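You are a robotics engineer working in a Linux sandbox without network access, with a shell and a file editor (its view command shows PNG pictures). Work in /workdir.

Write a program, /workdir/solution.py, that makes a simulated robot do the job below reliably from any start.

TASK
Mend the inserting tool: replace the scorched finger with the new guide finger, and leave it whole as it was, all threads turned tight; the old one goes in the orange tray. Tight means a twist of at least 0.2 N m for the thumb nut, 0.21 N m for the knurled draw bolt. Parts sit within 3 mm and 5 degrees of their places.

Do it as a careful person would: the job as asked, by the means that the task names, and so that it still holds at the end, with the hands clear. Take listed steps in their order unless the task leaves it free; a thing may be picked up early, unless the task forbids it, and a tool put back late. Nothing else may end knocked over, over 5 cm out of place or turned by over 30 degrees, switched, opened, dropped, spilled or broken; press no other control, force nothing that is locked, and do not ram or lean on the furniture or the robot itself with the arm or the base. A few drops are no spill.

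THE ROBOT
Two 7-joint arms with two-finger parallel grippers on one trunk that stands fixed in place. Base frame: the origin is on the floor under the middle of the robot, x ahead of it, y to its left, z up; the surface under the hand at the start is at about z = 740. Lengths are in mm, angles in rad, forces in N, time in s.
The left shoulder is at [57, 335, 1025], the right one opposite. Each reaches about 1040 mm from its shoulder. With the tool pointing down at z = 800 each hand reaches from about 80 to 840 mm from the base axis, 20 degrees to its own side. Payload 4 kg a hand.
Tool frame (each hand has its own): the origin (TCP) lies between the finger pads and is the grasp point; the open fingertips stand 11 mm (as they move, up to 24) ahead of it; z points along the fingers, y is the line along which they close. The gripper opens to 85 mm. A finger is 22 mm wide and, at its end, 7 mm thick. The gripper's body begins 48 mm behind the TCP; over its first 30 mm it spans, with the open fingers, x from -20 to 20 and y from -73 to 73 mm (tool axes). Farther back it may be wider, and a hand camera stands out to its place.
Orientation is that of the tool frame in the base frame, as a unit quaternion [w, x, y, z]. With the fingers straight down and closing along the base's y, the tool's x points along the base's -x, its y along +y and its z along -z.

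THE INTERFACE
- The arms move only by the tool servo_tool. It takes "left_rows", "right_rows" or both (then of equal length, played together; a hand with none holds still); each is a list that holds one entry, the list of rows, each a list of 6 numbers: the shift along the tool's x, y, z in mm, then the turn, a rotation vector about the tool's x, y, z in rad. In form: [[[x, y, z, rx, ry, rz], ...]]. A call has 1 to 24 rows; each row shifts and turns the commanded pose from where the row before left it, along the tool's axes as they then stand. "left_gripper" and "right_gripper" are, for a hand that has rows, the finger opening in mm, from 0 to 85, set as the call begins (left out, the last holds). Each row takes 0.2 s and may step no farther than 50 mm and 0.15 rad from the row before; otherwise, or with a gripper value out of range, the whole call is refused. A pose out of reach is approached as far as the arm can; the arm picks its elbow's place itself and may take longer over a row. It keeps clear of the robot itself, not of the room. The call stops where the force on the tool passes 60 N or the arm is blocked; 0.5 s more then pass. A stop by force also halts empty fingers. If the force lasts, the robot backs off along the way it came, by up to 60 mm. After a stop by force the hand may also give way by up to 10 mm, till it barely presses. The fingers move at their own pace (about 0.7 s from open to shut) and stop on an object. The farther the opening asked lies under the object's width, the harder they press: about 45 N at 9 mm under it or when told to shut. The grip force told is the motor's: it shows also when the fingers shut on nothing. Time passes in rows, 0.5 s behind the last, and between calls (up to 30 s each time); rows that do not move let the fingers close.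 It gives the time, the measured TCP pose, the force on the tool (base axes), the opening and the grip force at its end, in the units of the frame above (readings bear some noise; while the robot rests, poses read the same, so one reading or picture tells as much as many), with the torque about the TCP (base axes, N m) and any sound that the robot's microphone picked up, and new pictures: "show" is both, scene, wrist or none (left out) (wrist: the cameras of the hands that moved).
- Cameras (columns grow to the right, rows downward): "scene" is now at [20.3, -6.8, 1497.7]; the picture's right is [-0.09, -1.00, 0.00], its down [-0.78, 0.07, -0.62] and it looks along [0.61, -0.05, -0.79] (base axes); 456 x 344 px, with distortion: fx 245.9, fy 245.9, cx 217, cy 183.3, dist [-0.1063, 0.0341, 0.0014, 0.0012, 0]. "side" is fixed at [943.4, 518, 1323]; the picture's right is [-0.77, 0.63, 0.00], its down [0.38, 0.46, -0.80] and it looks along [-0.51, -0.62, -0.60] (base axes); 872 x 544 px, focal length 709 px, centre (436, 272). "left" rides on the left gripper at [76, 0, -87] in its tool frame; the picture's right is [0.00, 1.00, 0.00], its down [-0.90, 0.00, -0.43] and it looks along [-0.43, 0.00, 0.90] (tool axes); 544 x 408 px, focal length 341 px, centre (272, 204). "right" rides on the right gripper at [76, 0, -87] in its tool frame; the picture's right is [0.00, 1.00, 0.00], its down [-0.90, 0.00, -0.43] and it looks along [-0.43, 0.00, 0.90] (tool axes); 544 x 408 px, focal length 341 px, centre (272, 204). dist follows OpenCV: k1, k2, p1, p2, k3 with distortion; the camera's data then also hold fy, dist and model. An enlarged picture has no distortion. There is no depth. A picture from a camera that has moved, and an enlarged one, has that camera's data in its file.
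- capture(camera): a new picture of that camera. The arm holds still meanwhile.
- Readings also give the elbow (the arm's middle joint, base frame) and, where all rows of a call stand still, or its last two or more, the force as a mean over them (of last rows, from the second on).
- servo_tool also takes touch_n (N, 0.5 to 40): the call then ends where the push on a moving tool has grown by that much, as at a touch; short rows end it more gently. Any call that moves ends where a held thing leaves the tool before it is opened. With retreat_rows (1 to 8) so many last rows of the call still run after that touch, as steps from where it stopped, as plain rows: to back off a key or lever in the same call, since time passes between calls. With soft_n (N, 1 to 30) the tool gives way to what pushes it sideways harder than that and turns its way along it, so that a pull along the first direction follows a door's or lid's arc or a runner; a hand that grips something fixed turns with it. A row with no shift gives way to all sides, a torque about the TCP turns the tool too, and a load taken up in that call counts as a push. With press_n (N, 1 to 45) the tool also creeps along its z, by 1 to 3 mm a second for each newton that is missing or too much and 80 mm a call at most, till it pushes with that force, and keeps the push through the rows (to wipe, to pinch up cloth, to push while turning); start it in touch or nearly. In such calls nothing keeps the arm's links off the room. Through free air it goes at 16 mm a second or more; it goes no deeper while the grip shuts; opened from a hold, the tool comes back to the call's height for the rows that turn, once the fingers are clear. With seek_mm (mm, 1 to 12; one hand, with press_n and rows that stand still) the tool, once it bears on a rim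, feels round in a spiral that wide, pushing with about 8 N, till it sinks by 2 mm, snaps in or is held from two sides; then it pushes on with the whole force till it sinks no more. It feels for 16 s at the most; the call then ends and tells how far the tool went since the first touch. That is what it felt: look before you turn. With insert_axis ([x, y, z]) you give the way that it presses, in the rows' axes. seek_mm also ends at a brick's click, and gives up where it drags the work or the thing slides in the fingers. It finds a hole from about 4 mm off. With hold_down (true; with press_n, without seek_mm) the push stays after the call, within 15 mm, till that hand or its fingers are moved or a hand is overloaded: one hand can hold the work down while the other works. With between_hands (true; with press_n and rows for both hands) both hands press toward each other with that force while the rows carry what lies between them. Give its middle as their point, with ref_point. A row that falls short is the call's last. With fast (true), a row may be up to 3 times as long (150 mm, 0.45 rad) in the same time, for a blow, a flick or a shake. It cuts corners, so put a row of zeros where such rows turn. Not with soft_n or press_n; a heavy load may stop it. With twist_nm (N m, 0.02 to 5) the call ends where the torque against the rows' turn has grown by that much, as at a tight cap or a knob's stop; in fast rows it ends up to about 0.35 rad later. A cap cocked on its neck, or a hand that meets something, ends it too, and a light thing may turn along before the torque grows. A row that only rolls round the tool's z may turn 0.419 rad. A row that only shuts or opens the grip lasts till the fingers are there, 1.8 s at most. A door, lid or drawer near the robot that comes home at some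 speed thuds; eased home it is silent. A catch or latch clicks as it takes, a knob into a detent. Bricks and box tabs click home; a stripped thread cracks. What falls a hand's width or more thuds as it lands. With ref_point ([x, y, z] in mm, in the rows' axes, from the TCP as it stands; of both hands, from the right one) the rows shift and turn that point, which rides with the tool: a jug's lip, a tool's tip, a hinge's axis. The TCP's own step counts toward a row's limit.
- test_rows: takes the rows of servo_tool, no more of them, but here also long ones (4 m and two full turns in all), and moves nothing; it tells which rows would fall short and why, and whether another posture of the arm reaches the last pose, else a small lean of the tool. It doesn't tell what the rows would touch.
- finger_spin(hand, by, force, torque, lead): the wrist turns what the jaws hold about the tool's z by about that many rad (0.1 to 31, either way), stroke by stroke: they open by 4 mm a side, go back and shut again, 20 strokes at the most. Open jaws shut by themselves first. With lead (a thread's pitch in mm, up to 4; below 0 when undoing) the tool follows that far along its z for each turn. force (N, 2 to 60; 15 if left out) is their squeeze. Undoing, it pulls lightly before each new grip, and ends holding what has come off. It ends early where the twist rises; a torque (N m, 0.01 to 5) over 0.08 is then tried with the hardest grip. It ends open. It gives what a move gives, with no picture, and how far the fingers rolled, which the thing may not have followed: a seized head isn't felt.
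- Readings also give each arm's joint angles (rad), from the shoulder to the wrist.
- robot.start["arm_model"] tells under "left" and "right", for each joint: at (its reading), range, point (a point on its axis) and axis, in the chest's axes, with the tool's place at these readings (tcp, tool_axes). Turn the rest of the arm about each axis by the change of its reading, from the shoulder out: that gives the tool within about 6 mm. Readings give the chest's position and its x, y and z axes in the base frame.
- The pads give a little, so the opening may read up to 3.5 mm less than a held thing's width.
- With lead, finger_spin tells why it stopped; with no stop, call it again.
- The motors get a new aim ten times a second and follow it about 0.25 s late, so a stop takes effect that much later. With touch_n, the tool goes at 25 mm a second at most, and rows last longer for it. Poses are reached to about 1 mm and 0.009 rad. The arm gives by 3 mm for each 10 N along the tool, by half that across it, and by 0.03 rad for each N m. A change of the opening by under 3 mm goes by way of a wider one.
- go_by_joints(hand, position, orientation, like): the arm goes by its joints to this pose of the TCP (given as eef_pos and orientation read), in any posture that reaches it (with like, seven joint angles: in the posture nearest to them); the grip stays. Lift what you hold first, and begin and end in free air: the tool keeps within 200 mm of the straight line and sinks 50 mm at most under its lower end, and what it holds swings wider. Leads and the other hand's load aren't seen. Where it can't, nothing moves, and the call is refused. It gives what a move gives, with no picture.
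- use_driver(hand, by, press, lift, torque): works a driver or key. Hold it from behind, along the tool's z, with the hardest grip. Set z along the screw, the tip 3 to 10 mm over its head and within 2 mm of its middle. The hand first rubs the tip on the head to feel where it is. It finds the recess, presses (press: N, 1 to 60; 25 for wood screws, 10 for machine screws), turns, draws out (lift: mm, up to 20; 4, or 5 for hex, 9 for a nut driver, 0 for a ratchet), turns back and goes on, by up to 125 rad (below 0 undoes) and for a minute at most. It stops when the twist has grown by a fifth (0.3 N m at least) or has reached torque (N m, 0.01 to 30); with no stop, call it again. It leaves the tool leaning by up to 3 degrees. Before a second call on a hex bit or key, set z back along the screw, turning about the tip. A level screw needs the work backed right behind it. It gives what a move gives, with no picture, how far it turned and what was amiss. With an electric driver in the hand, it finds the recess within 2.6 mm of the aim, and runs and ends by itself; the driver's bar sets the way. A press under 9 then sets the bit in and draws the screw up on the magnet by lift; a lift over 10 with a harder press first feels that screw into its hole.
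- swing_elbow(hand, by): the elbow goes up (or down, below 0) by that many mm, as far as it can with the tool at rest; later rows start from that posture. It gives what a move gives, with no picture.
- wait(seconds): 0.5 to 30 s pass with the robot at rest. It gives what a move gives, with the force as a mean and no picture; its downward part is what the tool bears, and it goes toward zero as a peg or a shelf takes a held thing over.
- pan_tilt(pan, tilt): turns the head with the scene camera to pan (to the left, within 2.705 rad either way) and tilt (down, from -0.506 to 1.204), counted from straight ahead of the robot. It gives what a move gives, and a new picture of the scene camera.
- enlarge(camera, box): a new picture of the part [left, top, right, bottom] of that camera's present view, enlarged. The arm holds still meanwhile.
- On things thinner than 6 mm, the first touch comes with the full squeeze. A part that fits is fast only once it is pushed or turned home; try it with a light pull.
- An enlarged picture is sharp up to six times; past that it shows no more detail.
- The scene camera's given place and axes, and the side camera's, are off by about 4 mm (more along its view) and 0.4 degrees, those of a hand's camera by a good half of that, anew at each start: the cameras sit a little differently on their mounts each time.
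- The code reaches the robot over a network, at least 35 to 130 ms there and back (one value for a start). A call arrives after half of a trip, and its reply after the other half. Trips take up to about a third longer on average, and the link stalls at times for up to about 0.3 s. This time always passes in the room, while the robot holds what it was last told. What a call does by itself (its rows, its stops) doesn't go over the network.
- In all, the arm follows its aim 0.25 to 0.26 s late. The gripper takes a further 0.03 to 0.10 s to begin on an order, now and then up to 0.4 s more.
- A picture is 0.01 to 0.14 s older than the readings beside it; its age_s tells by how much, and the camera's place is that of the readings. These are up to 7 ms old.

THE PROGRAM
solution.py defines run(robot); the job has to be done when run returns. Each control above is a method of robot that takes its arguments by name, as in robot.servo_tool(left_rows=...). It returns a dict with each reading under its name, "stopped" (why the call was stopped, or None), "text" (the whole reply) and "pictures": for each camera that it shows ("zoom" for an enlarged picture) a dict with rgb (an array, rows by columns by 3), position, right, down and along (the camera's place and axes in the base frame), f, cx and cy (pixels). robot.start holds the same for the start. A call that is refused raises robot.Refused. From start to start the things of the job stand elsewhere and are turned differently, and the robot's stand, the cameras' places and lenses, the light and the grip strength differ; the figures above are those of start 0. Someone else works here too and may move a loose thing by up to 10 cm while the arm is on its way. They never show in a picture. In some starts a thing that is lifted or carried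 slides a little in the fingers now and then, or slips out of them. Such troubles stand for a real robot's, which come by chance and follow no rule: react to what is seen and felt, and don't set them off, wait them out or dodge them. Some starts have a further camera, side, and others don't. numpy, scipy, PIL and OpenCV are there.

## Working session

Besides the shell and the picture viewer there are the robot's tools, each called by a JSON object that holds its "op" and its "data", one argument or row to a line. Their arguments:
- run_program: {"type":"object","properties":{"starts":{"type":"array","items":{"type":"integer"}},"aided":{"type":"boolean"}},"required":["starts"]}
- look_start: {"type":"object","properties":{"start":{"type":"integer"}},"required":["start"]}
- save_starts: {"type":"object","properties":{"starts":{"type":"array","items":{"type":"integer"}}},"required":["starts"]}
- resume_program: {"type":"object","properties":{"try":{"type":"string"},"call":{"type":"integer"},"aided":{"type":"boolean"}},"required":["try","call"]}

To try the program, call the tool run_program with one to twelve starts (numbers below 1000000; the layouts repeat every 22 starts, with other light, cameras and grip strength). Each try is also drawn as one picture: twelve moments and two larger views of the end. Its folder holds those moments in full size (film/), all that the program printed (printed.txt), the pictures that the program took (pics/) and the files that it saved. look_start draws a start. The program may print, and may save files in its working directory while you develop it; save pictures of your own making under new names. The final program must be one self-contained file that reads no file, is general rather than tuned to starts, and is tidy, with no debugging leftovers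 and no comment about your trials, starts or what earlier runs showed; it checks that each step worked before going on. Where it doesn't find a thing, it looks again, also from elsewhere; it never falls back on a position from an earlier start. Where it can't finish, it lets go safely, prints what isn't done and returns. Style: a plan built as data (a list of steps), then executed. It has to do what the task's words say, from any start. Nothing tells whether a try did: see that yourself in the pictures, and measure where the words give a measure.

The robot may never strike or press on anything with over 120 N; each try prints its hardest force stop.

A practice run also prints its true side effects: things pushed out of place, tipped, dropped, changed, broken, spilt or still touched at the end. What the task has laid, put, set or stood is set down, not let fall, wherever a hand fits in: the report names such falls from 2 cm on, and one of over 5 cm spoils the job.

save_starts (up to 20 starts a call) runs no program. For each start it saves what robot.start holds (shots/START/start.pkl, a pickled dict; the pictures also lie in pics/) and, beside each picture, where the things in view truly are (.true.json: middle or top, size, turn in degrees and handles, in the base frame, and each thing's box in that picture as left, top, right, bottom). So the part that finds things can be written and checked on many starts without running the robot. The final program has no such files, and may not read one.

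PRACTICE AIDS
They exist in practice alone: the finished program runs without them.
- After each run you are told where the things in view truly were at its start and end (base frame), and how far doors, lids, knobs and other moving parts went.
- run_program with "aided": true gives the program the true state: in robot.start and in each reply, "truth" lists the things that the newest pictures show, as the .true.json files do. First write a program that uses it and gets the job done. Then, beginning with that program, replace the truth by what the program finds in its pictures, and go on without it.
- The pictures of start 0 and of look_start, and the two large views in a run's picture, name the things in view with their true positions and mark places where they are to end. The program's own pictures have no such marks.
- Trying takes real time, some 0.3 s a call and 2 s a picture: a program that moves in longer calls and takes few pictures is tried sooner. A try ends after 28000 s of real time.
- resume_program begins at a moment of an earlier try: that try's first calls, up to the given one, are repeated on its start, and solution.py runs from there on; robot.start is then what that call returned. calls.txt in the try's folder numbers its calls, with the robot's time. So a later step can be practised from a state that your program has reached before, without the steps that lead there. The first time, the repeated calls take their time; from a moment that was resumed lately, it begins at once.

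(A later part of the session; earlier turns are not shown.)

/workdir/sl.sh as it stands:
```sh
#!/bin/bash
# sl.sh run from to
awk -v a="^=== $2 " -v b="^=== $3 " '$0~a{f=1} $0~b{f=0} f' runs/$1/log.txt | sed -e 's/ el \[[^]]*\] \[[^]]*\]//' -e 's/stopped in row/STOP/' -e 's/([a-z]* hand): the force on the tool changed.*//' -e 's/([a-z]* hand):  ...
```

```bash
cd /workdir && f() { sed -e 's/lean \[[^]]*\]//' -e 's/ j7 [-0-9.]*//' -e 's/posture.*//' -e 's/ yaw.*tilt \([0-9]*\) (belief.*/ tilt \1/'; }; ./sl.sh 036_start81 3 4 170 | sed -n 25,38p | f;  ./sl.sh 036_start81 14 15 170 | grep -E "^>|!!" | f;  ./sl.sh 036_start91 23 24 170 | grep -E "^>|!!" | f | tail -22; ./sl.sh 036_start83 16 17 170 | grep -E "^>|!!" | grep -v "sighting 0.[01]" | f
```

```text
  #73 [159.3] l rows=14: [454.4 149.3 878.5]  y-179 F [-0.5 -0.4  0.3] T 0.0 op 41.8 0
  #74 [160.3] l rows=1 gripp=0.0: [454.4 149.8 878.6]  y-179 F [0.1 1.1 0.2] T 0.05 op 27.8 42
  #75 [164.5] l rows=13: [454.4 149.9 879.8]  y85 F [ 1.6 -1.   0. ] T -0.02 op 28.1 42
  #76 [165.7] l rows=3 touch=6: [453.3 150.7 883.6]  y85 F [ 2.8 -0.1 -1. ] T 0.0 op 28.1 43
  #77 [166.7] l rows=2 touch=3: [454.8 150.4 879.8]  y85 F [ 3.4 -1.3 -0.6] T 0.02 op 28.1 43
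  #78 [167.6] l rows=1 gripp=42.0: [453.4 150.3 880.7]  y85 F [ 0.6 -0.5 -0.2] T 0.03 op 42.1 0
  #79 [168.8] l rows=3: [454.6 151.3 914.8]  y85 F [ 0.1 -0.2  0.8] T 0.01 op 42.1 0
!! the draw bolt did not come free; trying again
> choose draw bolt tool->table left exact True gripyaw 0 tilt 55 off [ 14.7   0.  100.3] to [295.9 -41.5 741.7] yaw -150 tilt 82 
> choose draw bolt tool->table left exact True gripyaw 0 tilt 55 off [ 14.7   0.  100.3] to [295.9 -41.5 741.7] yaw -150 tilt 82 
  #80 capture side None
> take draw bolt tool TRUE-belief [0.9 0.2 0.3] at [455.0, 150.0, 822.0] tilt 0
  #81 [172.0] l rows=9 gripp=42.0: [453.9 165.  908.4]  y90 F [-0.6  0.4  0.1] T 0.04 op 42.1 0
  #82 [174.0] l rows=7 touch=5: [452.8 164.1 872.9]  y90 F [0.2 0.4 0. ] T 0.0 op 42.1 0
> choose new finger holder->tool left exact True gripyaw -90 tilt 6 off [ 0.  -1.5 76.4] to [436.9 159.9 757.8] yaw 150 tilt 0 
> sighting 0.62 [514.  -60.1 739.3] tilt 0 (match 0.78)
> located holder table [514.  -60.1 739.3]  4s
> choose new finger holder->tool left exact True gripyaw -90 tilt 6 off [ 0.  -1.5 76.4] to [436.9 159.9 757.8] yaw 150 tilt 0 
> take new finger holder TRUE-belief [1.  0.1 0.9] at [515.0, -60.0, 783.0] tilt 0
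> taken new finger TRUE-belief [ 1.1 -0.1  0.7] at [515.0, -62.0, 852.0] tilt 0
> choose new finger hand->tool left exact True gripyaw -90 tilt 6 off [ 0.  -0.2 76.2] to [436.9 159.9 757.8] yaw 150 tilt 0 
> lower TRUE-belief [-0.1 -0.6  1.1] at [437.0, 159.0, 868.0] tilt 0
> height 15.1
> lower TRUE-belief [-0.1 -0.8  1.3] at [436.0, 160.0, 816.0] tilt 0
> height 15.3
> lower TRUE-belief [-1.  -0.9  0.6] at [434.0, 158.0, 815.0] tilt 0
> height 15.0
> lower TRUE-belief [-1.  -0.9  1.3] at [433.0, 158.0, 815.0] tilt 0
> height 15.2
> lower TRUE-belief [-0.3 -0.9  1.4] at [435.0, 157.0, 816.0] tilt 0
> height 15.2
> lower TRUE-belief [-0.6 -0.6  1.2] at [437.0, 157.0, 816.0] tilt 0
> height 15.4
> lower TRUE-belief [-0.4 -1.1  1.3] at [437.0, 157.0, 817.0] tilt 0
> height -1.0
> released new finger TRUE-belief [0.1 0.1 0.5] at [437.0, 160.0, 797.0] tilt 0
> choose draw bolt table->tool left exact True gripyaw 225 tilt 55 off [ 10.4  10.4 100.3] to [454.7 651.  773. ] yaw 90 tilt 0 
> sighting 0.49 [300.8 668.2 741. ] tilt 83 (match 0.82)
> located draw bolt table [300.8 668.2 741. ] TRUE-belief [ 0.3 -0.7  1.7] at [299.0, 715.0, 749.0] tilt 82
> choose draw bolt table->tool left exact True gripyaw 225 tilt 55 off [ 10.4  10.4 100.3] to [454.7 651.  773. ] yaw 90 tilt 0 
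> take draw bolt table TRUE-belief [ 0.3 -0.7  1.7] at [299.0, 715.0, 749.0] tilt 82
> taken draw bolt TRUE-belief [-0.4 -1.5  1.3] at [299.0, 715.0, 764.0] tilt 82
> choose draw bolt hand->tool left exact True gripyaw 225 tilt 55 off [ 11.1  11.  100.7] to [454.7 651.  773. ] yaw 90 tilt 0 
> lower TRUE-belief [-0.9  1.9 -0.9] at [453.0, 653.0, 907.0] tilt 0
> height 77.7
> lower TRUE-belief [-2.   1.5 -0.4] at [454.0, 655.0, 901.0] tilt 0
> height 77.7
> lower TRUE-belief [-1.   1.7 -1.3] at [452.0, 654.0, 900.0] tilt 0
> height 77.6
> lower TRUE-belief [-0.8  1.8 -0.5] at [453.0, 653.0, 901.0] tilt 1
> height 77.7
> lower TRUE-belief [-1.5  1.1 -0.5] at [453.0, 652.0, 900.0] tilt 0
> height 77.8
> lower TRUE-belief [-1.   1.5 -0.8] at [455.0, 652.0, 900.0] tilt 1
> height 2.2
> released draw bolt TRUE-belief [ 0.3 -1.   1. ] at [455.0, 650.0, 822.0] tilt 0
> choose second nut table->tool left exact True gripyaw 285 tilt 0 off [ 0.   0.  28.6] to [454.9 213.  796.5] yaw -14 tilt 0 
> sighting 0.64 [477.1 506.2 740.5] tilt 0 (match 0.89)
> located second nut table [477.1 506.2 740.5] TRUE-belief [-0.1 -1.2 -1. ] at [477.0, 505.0, 748.0] tilt 0
> choose second nut table->tool left exact True gripyaw 285 tilt 0 off [ 0.   0.  28.6] to [454.9 213.  796.5] yaw -14 tilt 0 
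> take second nut table TRUE-belief [-0.1 -1.2 -1. ] at [477.0, 505.0, 748.0] tilt 0
!! the fingers did not find the second nut; trying again
> sighting 0.53 [451.7 442.  740.5] tilt 0 (match 0.76)
> study second nut [451.7 442.  749. ] tilt 0
> from_two_sides 0.54 [452.4 442.3 742. ] tilt 0 
> located second nut table [452.4 442.3 742. ] TRUE-belief [-0.4 -1.3 -2.5] at [452.0, 441.0, 748.0] tilt 0
> choose second nut table->tool left exact True gripyaw 315 tilt 0 off [ 0.   0.  28.6] to [454.9 213.  796.5] yaw -44 tilt 0 
> sighting 0.65 [452.3 441.9 742. ] tilt 0 (match 0.89)
> located second nut table [452.3 441.9 742. ] TRUE-belief [-0.3 -0.9 -2.5] at [452.0, 441.0, 748.0] tilt 0
> choose second nut table->tool left exact True gripyaw 315 tilt 0 off [ 0.   0.  28.6] to [454.9 213.  796.5] yaw -44 tilt 0 
> take second nut table TRUE-belief [-0.3 -0.9 -2.5] at [452.0, 441.0, 748.0] tilt 0
> taken second nut TRUE-belief [-0.2 -0.9 -1.8] at [453.0, 441.0, 763.0] tilt 0
> choose second nut hand->tool left exact True gripyaw 315 tilt 0 off [ 0.4 -0.4 29.4] to [454.9 213.  796.5] yaw -44 tilt 0 
!! the second nut slipped out of the hand; trying again
> recover second nut lost TRUE-belief [  0.5  57.4 -37.8] at [452.0, 424.0, 748.0] tilt 0
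> sighting 0.71 [451.5 425.9 740.5] tilt 0 (match 0.90)
> study second nut [451.5 425.9 749. ] tilt 0
> from_two_sides 0.57 [451.3 425.1 742. ] tilt 0 
> located second nut table [451.3 425.1 742. ] TRUE-belief [ 0.7 -1.1 -2.5] at [452.0, 424.0, 748.0] tilt 0
> choose second nut table->tool left exact True gripyaw 315 tilt 0 off [ 0.   0.  28.6] to [454.9 213.  796.5] yaw -44 tilt 0 
> sighting 0.60 [451.2 425.  742. ] tilt 0 (match 0.91)
> located second nut table [451.2 425.  742. ] TRUE-belief [ 0.8 -1.  -2.5] at [452.0, 424.0, 748.0] tilt 0
> choose second nut table->tool left exact True gripyaw 315 tilt 0 off [ 0.   0.  28.6] to [454.9 213.  796.5] yaw -44 tilt 0 
> take second nut table TRUE-belief [ 0.8 -1.  -2.5] at [452.0, 424.0, 748.0] tilt 0
> taken second nut TRUE-belief [ 0.1 -0.4 -1.8] at [451.0, 424.0, 764.0] tilt 0
> choose second nut hand->tool left exact True gripyaw 315 tilt 0 off [ 0.2 -0.2 28.2] to [454.9 213.  796.5] yaw -44 tilt 0 
> lower TRUE-belief [-0.4  0.4 -2. ] at [455.0, 212.0, 817.0] tilt 1
> height 1.4
> released second nut TRUE-belief [ 0.1 -1.  -2. ] at [455.0, 212.0, 803.0] tilt 0
```

```bash
cd /workdir; ls; wc -l src/*.py; cat mk.py
```

```text
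bm.py
e1.py
e10.py
e11.py
e12.py
e13.py
e14.py
e15.py
e16.py
e2.py
e3.py
e4.py
e5.py
e6.py
e7.py
e8.py
e9.py
ed.py
explib.py
g1.py
g2.py
g3.py
g4.py
g5.py
g6.py
h1.py
h2.py
h3.py
last.sh
ld.py
ld2.py
ld3.py
ld4.py
mk.py
mk.sh
mock.py
mockall.sh
mockout
mont.py
p1.py
pc.py
pics
runs
sc.py
shots
sl.sh
slides.py
solution.py
src
src_029
src_032
src_034
src_old
start0
steps.py
summ.py
summ2.py
sv.py
t1.py
t2.py
t3.py
t4.py
t5.py
t6.py
t7.py
v
vlib.py
vw.py
  122 src/a_geom.py
  228 src/b_parts.py
  289 src/c_see.py
  177 src/d_arm.py
  112 src/dev.py
   93 src/e_bench.py
  699 src/f_job.py
   38 src/g_plan.py
 1758 total
"""mk.py [final] [resume=RUN:STEP] [stop=STEP] [extra.py]"""
import sys,pickle,glob
o=dict(a.split('=') for a in sys.argv[1:] if '=' in a)
s=''.join(open(f).read() for f in sorted(glob.glob('/workdir/src/[a-z]_*.py')))
if 'final' not in sys.argv:
    d=open('/workdir/src/dev.py').read();st=None
    if 'resume' in o:
        r,k=o['resume'].split(':');x=pickle.load(open(f'/workdir/runs/{r}/states.pkl','rb'))[int(k)];st=pickle.dumps(x);print('resume try',f'runs/{r}','call',x[1])
    s+=d.replace('MODELBYTES',repr(pickle.dumps(pickle.load(open('/workdir/shots/0/start.pkl','rb'))['arm_model']))).replace('STATEBYTES',repr(st)).replace('STOPSTEP',o.get('stop','None'))
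    s+=''.join(open(a).read() for a in sys.argv[1:] if a.endswith('.py'))
open('/workdir/solution.py','w').write(s);compile(s,'solution.py','exec')
```

```bash
cd /workdir; cat src/a_geom.py src/b_parts.py
```

```text
"""Mends the inserting tool: takes it apart, swaps the scorched finger and builds it up again.

Lengths are in mm and angles in rad. A pose is a position p with a rotation matrix: R for a
hand, Q for a thing. The plan is the list of steps at the end of the file.
"""
import itertools
from dataclasses import dataclass, replace
from functools import cached_property

import cv2
import numpy as np
from scipy import ndimage
from scipy.spatial import ConvexHull
from scipy.spatial.transform import Rotation

TABLE = 740.0
UP = np.array([0.0, 0.0, 1.0])
LEVEL = np.eye(3)


class Trouble(Exception):
    """A step did not do what it was meant to."""


class Slipped(Trouble):
    """The hand has lost the part."""


class Missed(Trouble):
    """The hand has not got hold of the part."""


# ---------------------------------------------------------------- geometry

def norm(v):
    return float(np.linalg.norm(v))


def unit(v):
    return np.asarray(v, float) / norm(v)


def turn(v):
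    return Rotation.from_rotvec(v).as_matrix()


def turn_of(R):
    return Rotation.from_matrix(R).as_rotvec()


def about_z(angle):
    c, s = np.cos(angle), np.sin(angle)
    return np.array([[c, -s, 0], [s, c, 0], [0, 0, 1.0]])


def heading(angle):
    return about_z(angle)[:, 0]


def bearing(v):
    return float(np.arctan2(v[1], v[0]))


def around(count, span=2 * np.pi):
    return np.arange(count) * span / count


def flat(v):
    return np.array([v[0], v[1], 0.0])


def at(p, z):
    return np.array([p[0], p[1], z], float)


def swing(a, b):
    """The smallest rotation that takes direction a to direction b, as a rotation vector."""
    n = np.cross(a, b)
    return unit(n) * np.arctan2(norm(n), a @ b) if norm(n) > 1e-9 else np.zeros(3)


def meeting(origins, targets):
    """The point nearest to the lines that run from the origins through the targets."""
    across = [LEVEL - np.outer(way, way) for way in map(unit, np.subtract(targets, origins))]
    return np.linalg.solve(sum(across) + 1e-3 * LEVEL, sum(map(np.dot, across, origins)) + 1e-3 * targets[0])


def hand_axes(yaw, tilt=0.0):
    """Fingers down with the camera side towards yaw; a positive tilt leans the wrist that way."""
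    return about_z(yaw) @ np.diag([1.0, -1.0, -1.0]) @ turn([0.0, -tilt, 0.0])


def pad_reach(opening):
    """How far the fingertips stand ahead of the TCP."""
    return np.sqrt(57.15 ** 2 - (opening / 2 - 5.5) ** 2) - 32.6


def hand_boxes(opening):
    """The hand as rounded boxes in its own axes: centre, half sizes, radius. Fingers first."""
    tip, y = pad_reach(opening), opening / 2
    finger = np.array([[0, y + 3.5, tip - 19, 11, 3.5, 19, 0], [0, y + 8, tip - 28, 7, 3, 9, 4],
                       [0, y + 15, tip - 51, 8, 0, 0, 14], [0, y / 2 + 34, -58, 8, 0, 4, 16]])
    body = [[0, 0, -72, 8, 28, 12, 14], [0, 0, -215, 0, 0, 105, 52], [-45, 0, -100, 0, 0, 0, 26],
            [85, 0, -95, 0, 0, 0, 27], [62, 0, -145, 0, 20, 0, 33]]
    return np.r_[finger, finger * [1, -1, 1, 1, 1, 1, 1], body]


def clearance(boxes, p, R, points):
    """The least distance of boxes at a pose from the table and the points; below 0 they cut."""
    lowest = p[2] + boxes[:, :3] @ R[2] - boxes[:, 3:6] @ np.abs(R[2]) - boxes[:, 6]
    local = (points[points[:, 2] > lowest.min() - 20] - p) @ R
    beyond = np.abs(local[:, None] - boxes[:, :3]) - boxes[:, 3:6]
    gaps = np.linalg.norm(np.maximum(beyond, 0), axis=2) + np.minimum(beyond.max(2), 0) - boxes[:, 6]
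    return min(lowest.min() - TABLE, gaps.min(initial=20))


def crowding(boxes, p, R, points):
    """A cost that grows steeply as the boxes come near the table or the points."""
    gap = clearance(boxes, p, R, points)
    return 2 * np.exp(min(-gap / 2.5, 30)) + 3 * min(gap, 0) ** 2


# ---------------------------------------------------------------- the things of the job

COLOURS = {  # hue (degrees), saturation and value, each from and to
    "red": (-40, 12, 0.4, 1.1, 0.15, 2), "amber": (22, 55, 0.33, 1.1, 0.25, 2),
    "brass": (5, 60, 0.33, 1.1, 0.22, 2), "bronze": (3, 40, 0.3, 1.1, 0.1, 2),
    "orange": (6, 29, 0.5, 1.1, 0.25, 2), "cream": (18, 75, 0.1, 0.48, 0.33, 2),
    "rust": (-12, 24, 0.4, 1.1, 0.06, 0.55), "black": (-99, 299, -1, 0.5, -1, 0.52),
    "steel": (-99, 299, -1, 0.3, 0.12, 2)}


@dataclass(eq=False)
class Piece:
    """A convex piece of a thing; the outline of a traced piece shows in pictures."""
    points: np.ndarray
    colour: str = None
    traced: bool = True
    solid: bool = True
    floor: bool = False     # whether a fallen part can come to lie on it

    def moved(self, p, Q):
        return replace(self, points=self.points @ Q.T + p)

    @cached_property
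    def filling(self):
        """Points all over the piece, for clearance tests."""
        hull, low, high = ConvexHull(self.points), self.points.min(0), self.points.max(0)
        counts = np.ceil((high - low) / max(4, (hull.volume / 100) ** (1 / 3))).astype(int) + 1
        grid = np.array(list(itertools.product(*map(np.linspace, low, high, counts))))
        return np.r_[self.points, grid[(grid @ hull.equations[:, :3].T + hull.equations[:, 3]).max(1) < 0.1]]


def disc(r, z, x=0.0, y=0.0):
    return np.array([r * heading(a) + [x, y, z] for a in around(48 if r > 20 else 20)])


def drum(r, z0, z1, x=0.0, y=0.0, bevel=0.0):
    return np.r_[disc(r, z0, x, y), disc(r, z1 - bevel, x, y), disc(r - bevel, z1, x, y)]


def block(dx, dy, z0, z1, x=0.0, y=0.0, corner=0.0):
    rim = [(np.array([dx / 2 - corner, dy / 2 - corner, 0]) + corner * heading(a)) * [sx, sy, 0]
           for sx in (-1, 1) for sy in (-1, 1) for a in np.linspace(0, np.pi / 2, 5 if corner else 1)]
    return np.array([v + [x, y, z] for v in rim for z in (z0, z1)])


def hole(r, z, x=0.0):
    return Piece(disc(r, z, x), solid=False)


@dataclass(eq=False)
class Grip:
    """The hand's pose in the axes of the part that it holds."""
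    offset: np.ndarray
    axes: np.ndarray
    yaw: float
    width: float
    opening: float
    cost: float = 0.0
    exact: bool = True      # whether the part may go into the tool from this grip

    def hand(self, p, Q):
        return p + Q @ self.offset, Q @ self.axes

    def part(self, p, R):
        Q = R @ self.axes.T
        return p - Q @ self.offset, Q

    def resembles(self, other):
        return np.abs(np.diag(self.axes.T @ other.axes)).sum() > 2.8 and norm(self.offset - other.offset) < 10


def grips(width, opening, height, past, yaws, tilts, x=0.0, cost=0.0, exact=True):
    """Grips whose fingertips reach so far past a point of the part; tilts are in degrees."""
    found = []
    for yaw, tilt in itertools.product(yaws, np.radians(tilts)):
        axes = hand_axes(yaw, tilt)
        offset = np.array([x, 0, height]) - axes[:, 2] * (pad_reach(width) - past)
        found.append(Grip(offset, axes, yaw, width, opening, cost + 2 * abs(tilt) * exact, exact))
    return found


def rescues(width, opening, height, past, yaws, tilts):
    """Grips for a part that has fallen over or is hard to reach."""
    return grips(width, opening, height, past, yaws, (*tilts, *np.negative(tilts)), cost=6, exact=False)


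def tipped(degrees):
    return turn([0, np.radians(degrees), 0])


def lying(Q):
    return abs(Q[2, 2]) < 0.9


def turned_round(Q, count):
    return [about_z(a) @ Q for a in around(count)]


@dataclass(eq=False)
class Kind:
    """What is known of a sort of thing. Its origin is the middle of its underside."""
    shape: list
    fold: int = 0           # how many times it looks alike in a full turn; 0 if it is round
    grips: list = ()
    rise: float = 0.0       # the lift that frees it from its seat
    leeway: float = 0.0     # stopping no higher than this over its seat, it has gone in
    thread: float = 0.0     # how much higher it stands when it is unscrewed
    rests: tuple = (LEVEL,)  # the ways in which it can stand or lie; it is put down in the first

    @cached_property
    def points(self):
        return np.concatenate([piece.points for piece in self.shape])

    @cached_property
    def middle(self):
        return (self.points.min(0) + self.points.max(0)) / 2

    @cached_property
    def boxes(self):
        spans = [(piece.points.min(0), piece.points.max(0)) for piece in self.shape if piece.solid]
        return np.array([[*(low + high) / 2, *(high - low) / 2, 0] for low, high in spans])

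    def attitudes(self, rest=LEVEL):
        """A way of resting, in all directions that look different."""
        if lying(rest):
            return turned_round(rest, 24)
        return turned_round(rest, 24)[:12] if self.fold else [rest]

    def resting(self, spot, Q):
        """The position at which the thing, turned by Q, rests with its middle over the spot."""
        return at(spot - Q @ self.middle, spot[2] - (self.points @ Q[2]).min())


STUDS = (-62.0, 62.0)
BODY = Kind(fold=2, shape=[
    Piece(drum(85, 0, 13.6, bevel=1), "amber", floor=True), Piece(drum(38, 13.6, 34), traced=False),
    *(Piece(drum(5.5, 13.6, 17.2, *70 * heading(a + np.pi / 6)[:2])) for a in around(6)),
    *(Piece(drum(r, 13.6, z, x), traced=False) for x in STUDS for r, z in ((8, 38), (3, 57.5)))])
HOLDER = Kind(fold=2, shape=[
    *(Piece(block(21, 21.4, 0, 3.5, x), "steel") for x in (-26.7, 26.7)),
    *(Piece(drum(4.2, 3.5, 7, x), "steel") for x in (-27.8, 27.8)),
    Piece(block(32.6, 27, 0, 4.2), "cream"), Piece(block(23.2, 20.2, 4.2, 21), "cream", traced=False),
    Piece(block(5, 7, 21, 81), traced=False, solid=False)])
TRAY = Kind(fold=2, shape=[
    Piece(np.r_[block(126, 106, 0, 0, corner=10), block(131, 111, 28, 30, corner=11)], "orange", solid=False),
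    Piece(block(124, 104, 0, 4), "orange", traced=False, floor=True),
    *(Piece(block(4, 100, 0, 29, x=x), "orange", traced=False) for x in (-63, 63)),
    *(Piece(block(120, 4, 0, 29, y=y), "orange", traced=False) for y in (-53, 53))])
SLIGHT, ALL_ROUND = (0, -5, 5, -11, 11), around(24)
BOLT = Kind(
    [Piece(drum(2.1, 0, 80), "steel"), Piece(drum(10.5, 80, 84), "red"), Piece(drum(13.5, 84, 96), "red")],
    grips=grips(27, 42, 90, 6, ALL_ROUND, (-55, 55)) + rescues(27, 44, 90, 5, (0, np.pi), (65, 82, 100, 115)),
    rise=88, leeway=8, thread=4.4, rests=(tipped(82.5),))
CAP = Kind(
    [Piece(drum(27.9, 0, 21.5, bevel=2.2), "cream"), hole(8.2, 21.5), hole(23.5, 0),
     Piece(np.r_[disc(8.2, 8), disc(1, 0)], solid=False)],
    grips=(grips(56, 72, 11, 7, ALL_ROUND, SLIGHT) + rescues(56, 76, 13, 4, ALL_ROUND, (22, 40, 50, 90))
           + rescues(56, 76, 8.5, 4, ALL_ROUND, (130, 140))),
    rise=34, leeway=3.5, rests=(LEVEL, tipped(90), tipped(180)))
STRIPPER = Kind(
    [Piece(drum(16.6, 0, 10), "bronze"), Piece(drum(7.8, 10, 71), "bronze"), hole(4.4, 71)],
    grips=(grips(16, 26, 65.5, 6, ALL_ROUND, SLIGHT) + rescues(16, 32, 45, 3, ALL_ROUND, (25, 50, 60, 70))
           + rescues(16, 32, 30, 6, (0, np.pi), (80, 98, 115))),
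    rise=68, leeway=8, rests=(LEVEL, tipped(98.2)))
NUT = Kind(
    [Piece(drum(7, 0, 6), "brass"), Piece(drum(12.1, 6, 17), "brass"), hole(3.2, 17), hole(3.2, 0)],
    grips=(grips(25, 33, 11, 6.5, ALL_ROUND, (0,)) + rescues(25, 38, 12, 2.5, ALL_ROUND, (20, 40, 50))
           + rescues(25, 38, 10.5, 5, (0, np.pi), (72, 90, 108)) + rescues(25, 38, 5, 2.5, ALL_ROUND, (130, 140))),
    rise=14, leeway=5, thread=6, rests=(LEVEL, tipped(90), tipped(180)))
RING = Kind(
    [Piece(block(144, 18.4, 0, 12, corner=9.2), "black"), Piece(drum(29.5, 0, 12), "black"),
     hole(23.3, 12), *(hole(3.5, 12, x) for x in STUDS)],
    grips=(grips(59, 74, 6, 3, (0, np.pi), (0, -5, 5))
           + rescues(59, 72, 7.5, 1, [a for a in around(18) if abs(np.sin(a)) < 0.7], (3, 15, 28))),
    fold=2, rise=68, leeway=4.5)


def finger_kind(colour):
    """A guide finger, held across its thickness (its x axis) or, by one edge, across its breadth."""
    blade = np.r_[block(5, 7, 0, 70), block(2, 5, 77.5, 77.5)]
    holds = grips(5, 14, 62, 10, (-np.pi / 2, np.pi / 2), (0, -6, 6, -12, 12))
    for x in (-7, 7):
        holds += grips(7, 17, 62, 10, (0, np.pi), (0, -8, 8, -16, 16), x, cost=0.5)
    for width, yaws in ((5, (-np.pi / 2, np.pi / 2)), (7, (0, np.pi))):
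        for height, (tilt, past) in itertools.product((34, 48, 62), ((55, -5), (66, -2.2), (90, 2))):
            holds += rescues(width, width + 10, height, past, yaws, (tilt,))
    return Kind([Piece(block(11, 7, 16, 20), colour), Piece(blade, colour)], fold=2, grips=holds, rise=70, leeway=7,
                rests=(tipped(90) @ about_z(np.pi / 2), tipped(93.3)))


FINGER, SCORCHED = finger_kind("steel"), finger_kind("rust")
SLOTS = [f"finger {k}" for k in range(6)]
ASSEMBLY = {  # name: kind, seat in the axes of the tool's body, turn there
    **{name: (FINGER, at(20 * heading(a), 18.5), a) for name, a in zip(SLOTS, around(6))},
    "clamp ring": (RING, UP * 38, 0), "stripper": (STRIPPER, UP * 38, 0),
    "first nut": (NUT, [STUDS[0], 0, 50], 0), "second nut": (NUT, [STUDS[1], 0, 50], 0),
    "guide cap": (CAP, UP * 88.5, 0), "draw bolt": (BOLT, UP * 30, 0)}


@dataclass(eq=False)
class Thing:
    """A thing on the bench, and where it is thought to be."""
    name: str
    kind: Kind
    p: np.ndarray
    Q: np.ndarray
    seat: tuple = None
    place: str = "table"    # or "tool", "holder", "tray", "hand", "flange" or "lost"
    shunned: tuple = ()     # the grips that have failed on it

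    @property
    def middle(self):
        return self.p + self.Q @ self.kind.middle

    def pieces(self):
        return [piece.moved(self.p, self.Q) for piece in self.kind.shape]


def tool_with(names):
    """The tool's body with the named parts on it, as one thing to look for."""
    parts = [piece.moved(np.array(p), about_z(a))
             for kind, p, a in map(ASSEMBLY.get, names) for piece in kind.shape]
    for piece in parts:
        piece.traced &= piece.points[:, 2].max() > 60 and piece.colour not in ("steel", "bronze")
        piece.colour = piece.colour if piece.colour in ("red", "cream", "black") else None
    return Kind(BODY.shape + parts, fold=2)
```

```bash
cd /workdir; cat src/c_see.py
```

```text
# ---------------------------------------------------------------- seeing

BENCH_GREY = np.array([0.43, 0.455, 0.5], np.float32)


def best_first(results):
    """Results that begin with their score, in falling order."""
    return sorted(results, key=lambda result: -result[0])


def within(x, low, high, soft):
    return np.clip(0.5 + np.minimum(x - low, high - x) / soft, 0, 1)


class View:
    """A picture with its camera. Colours are judged against the table's colour in it."""

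    def __init__(self, picture, table=None):
        self.f = np.array([picture["f"], picture.get("fy", picture["f"])])
        self.centre = np.array([picture["cx"], picture["cy"]]) - 0.5
        rgb = np.asarray(picture["rgb"], np.float32) / 255
        if picture.get("dist") is not None:
            K = np.r_[np.c_[np.diag(self.f), self.centre], [UP]]
            rgb = cv2.undistort(rgb, K, np.array(picture["dist"], float))
        self.rgb = cv2.GaussianBlur(rgb, (0, 0), 0.7)
        self.lab = cv2.cvtColor(self.rgb, cv2.COLOR_RGB2Lab)
        self.size = np.array(rgb.shape[1::-1])
        self.given = np.array(picture["position"]), np.c_[picture["right"], picture["down"], picture["along"]]
        self.origin, self.axes = self.given
        self.table, self.maps = self.commonest_grey() if table is None else table, {}
        self.hidden = np.zeros(rgb.shape[:2], np.uint8)

    def commonest_grey(self):
        colours = self.rgb[::4, ::4].reshape(-1, 3)
        r, g, b = np.log((colours + 0.01) / BENCH_GREY).T
        grey = (np.abs(r - b + 0.05) < 0.25) & (np.abs(g - (r + b) / 2) < 0.05) & (np.abs(g) < 0.5)
        return np.median(colours[grey], 0) if grey.any() else BENCH_GREY

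    def remount(self, mount, shift=0.0):
        """Correct the given camera pose by a shift and a turn in the camera's own axes."""
        origin, axes = self.given
        self.origin, self.axes = origin + axes @ mount[:3] + shift, axes @ turn(mount[3:])

    def pixel(self, points):
        local = (np.asarray(points, float) - self.origin) @ self.axes
        return self.centre + self.f * local[..., :2] / np.maximum(local[..., 2:], 1.0)

    def ground(self, pixel, z):
        ray = self.axes @ np.r_[(pixel - self.centre) / self.f, 1]
        return self.origin + ray * (z - self.origin[2]) / min(ray[2], -1e-3)

    def shows(self, pixels, hidden=None):
        """Which pixels lie in the picture and are not hidden."""
        seen = np.all((pixels >= 3) & (pixels <= self.size - 4), -1)
        columns, rows = pixels[seen].round().astype(int).T
        seen[seen] = (self.hidden if hidden is None else hidden)[rows, columns] == 0
        return seen

    @staticmethod
    def sample(image, pixels):
        return cv2.remap(image, pixels.astype(np.float32), None, cv2.INTER_LINEAR)

    @staticmethod
    def fill(image, pixels, value, margin=0):
        polygon = (np.clip(pixels, -2000, 2000) * 8).round().astype(np.int32)
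        cv2.fillConvexPoly(image, polygon, value, shift=3)
        if margin:
            cv2.polylines(image, [polygon], True, value, 2 * margin, shift=3)

    def hulls(self, shape, p=np.zeros(3), Q=LEVEL):
        """Each piece with the points and the pixels of its outline, the lowest piece first."""
        for piece in sorted(shape, key=lambda piece: round((piece.points @ Q[2].round()).max(), 1)):
            pixels = self.pixel(piece.points @ Q.T + p)
            order = cv2.convexHull(pixels.astype(np.float32), returnPoints=False)[:, 0]
            yield piece, piece.points[order], pixels[order]

    def mask(self, pieces, margin=0):
        covered = np.zeros_like(self.hidden)
        for _, _, pixels in self.hulls(pieces):
            self.fill(covered, pixels, 1, margin)
        return covered

    def likeness(self, colour):
        """For each pixel, how well it fits one of COLOURS, "table" or "warm", from 0 to 1."""
        if colour not in self.maps:
            rgb = self.rgb * (BENCH_GREY / self.table)
            r, g, b = np.moveaxis(np.log((cv2.blur(rgb, (3, 3)) + 0.01) / (BENCH_GREY + 0.01)), 2, 0)
            if colour == "warm":
                like = within(r - b, 0.38, 9, 0.1)
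            elif colour == "table":
                like = (within(r - b, -0.25, 0.13, 0.06) * within(g - (r + b) / 2, -0.08, 0.05, 0.03)
                        * within(g, -0.55, 0.55, 0.2))
            else:
                h, s, v = np.moveaxis(cv2.cvtColor(rgb.astype(np.float32), cv2.COLOR_RGB2HSV), 2, 0)
                h0, h1, s0, s1, v0, v1 = COLOURS[colour]
                like = within((h + 90) % 360 - 90, h0, h1, 8) * within(s, s0, s1, 0.1) * within(v, v0, v1, 0.1)
                table = self.likeness("table")
                if colour == "black":
                    darker = (v + 0.01) / (cv2.morphologyEx(v, cv2.MORPH_CLOSE, np.ones((41, 41))) + 0.01)
                    table = table * within(darker, 0.8, 9, 0.1)
                like = like * (1 - table)
            self.maps[colour] = like.astype(np.float32)
        return self.maps[colour]

    def plain(self, area):
        """The part of an area that has the area's commonest colour."""
        if not area.any():
            return area
        difference = (self.lab - np.median(self.lab[area], 0)) * [0.6, 1, 1]
        return area & (np.linalg.norm(difference, axis=2) < 7)

    def match(self, kind, p, Q, slack, taken):
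        """Slide the thing's coloured silhouette by up to slack pixels: the best score and position."""
        middle = p + Q @ kind.middle
        pixels = self.pixel(kind.points @ Q.T + p)
        step = max(1.0, np.ptp(pixels, axis=0).max() / 56)
        corner, slide = pixels.min(0) - 4 * step, int(np.ceil(slack / step))
        width, height = (np.ptp(pixels, axis=0) / step).astype(int) + 9
        names = [None, *sorted({piece.colour for piece in kind.shape} - {None})]
        labels = np.zeros((height, width), np.uint8)
        for piece, _, outline in self.hulls(kind.shape, p, Q):
            self.fill(labels, (outline - corner) / step, 1 + names.index(piece.colour))
        body = (labels > 0).astype(np.uint8)
        rim = cv2.dilate(body, np.ones((7, 7))) - cv2.dilate(body, np.ones((3, 3)))
        warp = np.c_[np.eye(2) * step, corner - slide * step]

        def window(image, outside):
            return cv2.warpAffine(image, warp, (width + 2 * slide, height + 2 * slide),
                                  flags=cv2.INTER_LINEAR | cv2.WARP_INVERSE_MAP, borderValue=outside)

        def mean(image, area):
            return np.maximum(cv2.matchTemplate(image, np.float32(area / max(area.sum(), 1)), cv2.TM_CCORR), 0)

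        unseen, others = window(self.hidden, 1) > 0, window(taken, 0) > 0
        too_broad = np.ones((int(3 * cv2.distanceTransform(body, cv2.DIST_L2, 3).max()) + 6,) * 2)
        likes = [cv2.morphologyEx(window(self.likeness(name), 0) * ~others, cv2.MORPH_TOPHAT, too_broad)
                 for name in names[1:]]
        score = 1
        for k, like in enumerate(likes):
            score = score * mean(np.where(unseen, np.float32(0.3), like), labels == k + 2) ** (1 / len(likes))
        apart = 0.7 * (1 - np.max(likes, 0)) + 0.3 * np.maximum(window(self.likeness("table"), 0), others)
        score = score * mean(np.where(unseen, 0.7, apart).astype(np.float32), rim)
        row, column = np.unravel_index(np.argmax(score), score.shape)
        found = self.ground(self.pixel(middle) + (np.array([column, row]) - slide) * step, middle[2])
        return float(score[row, column]), p + found - middle

    def search(self, kind, attitudes, level, taken, likely=lambda spot: True):
        """Scores and poses, the best first, of the places where a thing may rest in one of the attitudes."""
        colours = {piece.colour for piece in kind.shape} - {None}
        seen = [self.likeness(colour) * (self.hidden + taken == 0) > 0.5 for colour in colours]
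        scarce = min(seen, key=np.sum)
        tries, places = [], []
        for column, row in itertools.product(*(range(40, size, 80) for size in self.size)):
            spot = self.ground(np.array([column, row]), level)
            near = scarce[max(row - 70, 0):row + 70, max(column - 70, 0):column + 70]
            if near.sum() < 8 or norm(flat(spot)) > 1300:
                continue
            for Q in attitudes:
                score, p = self.match(kind, kind.resting(spot, Q), Q, 48, taken)
                if score > 0.15 and likely(p + Q @ kind.middle):
                    tries.append((score, p + Q @ kind.middle, p, Q))
        for _, middle, p, Q in best_first(tries):
            if len(places) < 6 and all(norm(middle - other) > 0.6 * np.ptp(kind.points) for other, _ in places):
                places.append((middle, self.match_near(kind, p, Q, taken)))
        return best_first(found for _, found in places)

    def match_near(self, kind, p, Q, taken):
        """The best score and pose close to a given one."""
        middle, tries = p + Q @ kind.middle, []
        for angle in np.radians((0, -3, 3, -6, 6, -9, 9) if kind.fold or lying(Q) else (0,)):
            turned = about_z(angle) @ Q
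            tries.append((*self.match(kind, middle - turned @ kind.middle, turned, 14, taken), turned))
        return best_first(tries)[0]

    def outline(self, shape, p, Q):
        """Points (in the shape's axes) along the visible outlines, with their outward normals."""
        points, normals, covered = [], [], self.hidden.copy()
        for piece, corners, pixels in reversed(list(self.hulls(shape, p, Q))):
            if piece.traced:
                sides = np.roll(pixels, -1, 0) - pixels
                lengths = np.linalg.norm(sides, axis=1) + 1e-9
                ends = np.cumsum(lengths)
                s = np.linspace(0, ends[-1], int(np.clip(ends[-1] / 3, 10, 140)), endpoint=False)
                k = np.searchsorted(ends, s, side="right")
                t = (1 - (ends[k] - s) / lengths[k])[:, None]
                seen = self.shows(pixels[k] + t * sides[k], covered)
                points.append(((1 - t) * corners[k] + t * np.roll(corners, -1, 0)[k])[seen])
                normals.append((sides[k, ::-1] * [1, -1] / lengths[k, None])[seen])
            self.fill(covered, pixels, 1, margin=2 if piece.solid or piece.colour else 1)
        return np.concatenate(points), np.concatenate(normals)

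    def edges(self, spots, normals, reach):
        """The strongest colour edge within reach along each normal: its offset and a weight."""
        steps = np.arange(-reach - 1.5, reach + 1.6, 0.5)
        across = normals[:, None, ::-1] * [1, -1]
        line = spots[:, None] + steps[:, None] * normals[:, None]
        colours = sum(self.sample(self.lab, line + k * across) for k in (-1, 0, 1)) * [0.2, 0.33, 0.33]
        slope = np.linalg.norm(colours[:, 4:] - colours[:, :-4], axis=2)
        steps, rows = steps[2:-2], np.arange(len(spots))
        k = 1 + np.argmax((slope * (1 - 0.4 * (steps / (reach + 0.5)) ** 2))[:, 1:-1], 1)
        a, b, c = slope[rows, k - 1], slope[rows, k], slope[rows, k + 1]
        peak = (b >= a) & (b >= c)
        shift = np.where(peak, 0.25 * (a - c) / np.minimum(a - 2 * b + c, -1e-6), 0)
        return steps[k] + shift, peak * np.clip((b - 1.2) / 4, 0, 1)


def fit_edges(views, shape, pose_of, spread, reaches=(6, 4, 2.5, 2, 2)):
    """Adjust the values behind pose_of, from 0, until the shape's outlines lie on the pictures' edges.

    Spread tells how far off each value may be. Returns the values and the share of the outline
    that the pictures bear out."""
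    spread = np.array(spread, float)
    values = np.zeros(len(spread))
    for reach in reaches:
        p, Q = pose_of(values)
        marks = []
        for view in views:
            points, normals = view.outline(shape, p, Q)
            if len(points) < 8:
                return values, 0.0
            spots = view.pixel(points @ Q.T + p)
            offset, weight = view.edges(spots, normals, reach)
            marks.append((view, points, normals, spots + normals * offset[:, None], weight))

        def misses(values):
            p, Q = pose_of(values)
            return np.concatenate([np.sum((view.pixel(points @ Q.T + p) - edge) * normals, 1)
                                   for view, points, normals, edge, _ in marks])

        weight = np.concatenate([mark[-1] for mark in marks])
        miss = misses(values)
        slopes = np.array([(misses(values + 0.01 * step) - miss) / 0.01 for step in np.diag(spread)]).T
        step = np.zeros(len(values))
        for scale in np.geomspace(reach, reach / 4, 6):
            w = weight / (1 + ((miss + slopes @ step) / scale) ** 2) ** 2
            stiffness = slopes.T @ (w[:, None] * slopes) + np.eye(len(step))
            step = -np.linalg.solve(stiffness, slopes.T @ (w * miss) + values / spread)
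        values = values + step * spread
    return values, float(np.mean(weight * (np.abs(misses(values)) < 0.6 * reaches[-1])))


def fit_pose(views, kind, p, Q, shift=(5, 5, 0.2), twist=(1e-3, 1e-3, 0.1)):
    """Refine a thing's pose about its middle: the share of its outline borne out, and the pose."""
    middle = p + Q @ kind.middle

    def pose_of(values):
        turned = turn(values[3:]) @ Q
        return middle + values[:3] - turned @ kind.middle, turned

    spins = kind.fold or lying(Q)
    values, support = fit_edges(views, kind.shape, pose_of, [*shift, *twist[:2], twist[2] if spins else 1e-6])
    return (support, *pose_of(values))


def sighting(view, kind, score, p, Q):
    """Refine a colour match by the edges: how sure it is, from 0 to 1, and the pose."""
    if score < 0.3:
        return 0.0, p, Q
    starts = [p] + [p + 2.5 * heading(a) for a in around(4)]
    shift = (5, 5, 2 if kind is TRAY else 0.2)
    support, p, Q = best_first(fit_pose([view], kind, start, Q, shift) for start in starts)[0]
    return score * support, p, Q


def from_two_sides(views, masks, kind, middle, levels):
    """How a thing rests near a point, on one of the levels or propped up: how sure that is, and the pose."""
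    def placed(Q):
        scores, spots = zip(*(view.match(kind, middle - Q @ kind.middle, Q, 36, taken)
                              for view, taken in zip(views, masks)))
        met = meeting([view.origin for view in views], [spot + Q @ kind.middle for spot in spots])
        return np.mean(scores), met, Q

    def evidence(fit):
        sureness, p, Q = fit
        return sureness * np.sqrt(sum(len(view.outline(kind.shape, p, Q)[0]) for view in views))

    fits = []
    for rest in kind.rests:
        for score, met, Q in best_first(map(placed, kind.attitudes(rest)))[:3]:
            if kind.fold or lying(Q):
                score, met, Q = best_first(placed(about_z(a) @ Q) for a in (-0.09, 0, 0.09))[0]
            p = min((kind.resting(at(met, z), Q) for z in levels), key=lambda p: norm(p + Q @ kind.middle - met))
            support, *pose = fit_pose(views, kind, p, Q, (5, 5, 2 if kind is TRAY else 0.3))
            fits.append((support * np.sqrt(score), *pose))
            support, *pose = fit_pose(views, kind, met - Q @ kind.middle, Q, (5, 5, 5), (0.15, 0.15, 0.1))
            fits.append(((support - 0.13) * np.sqrt(score), *pose))
    return max(fits, key=evidence)
```

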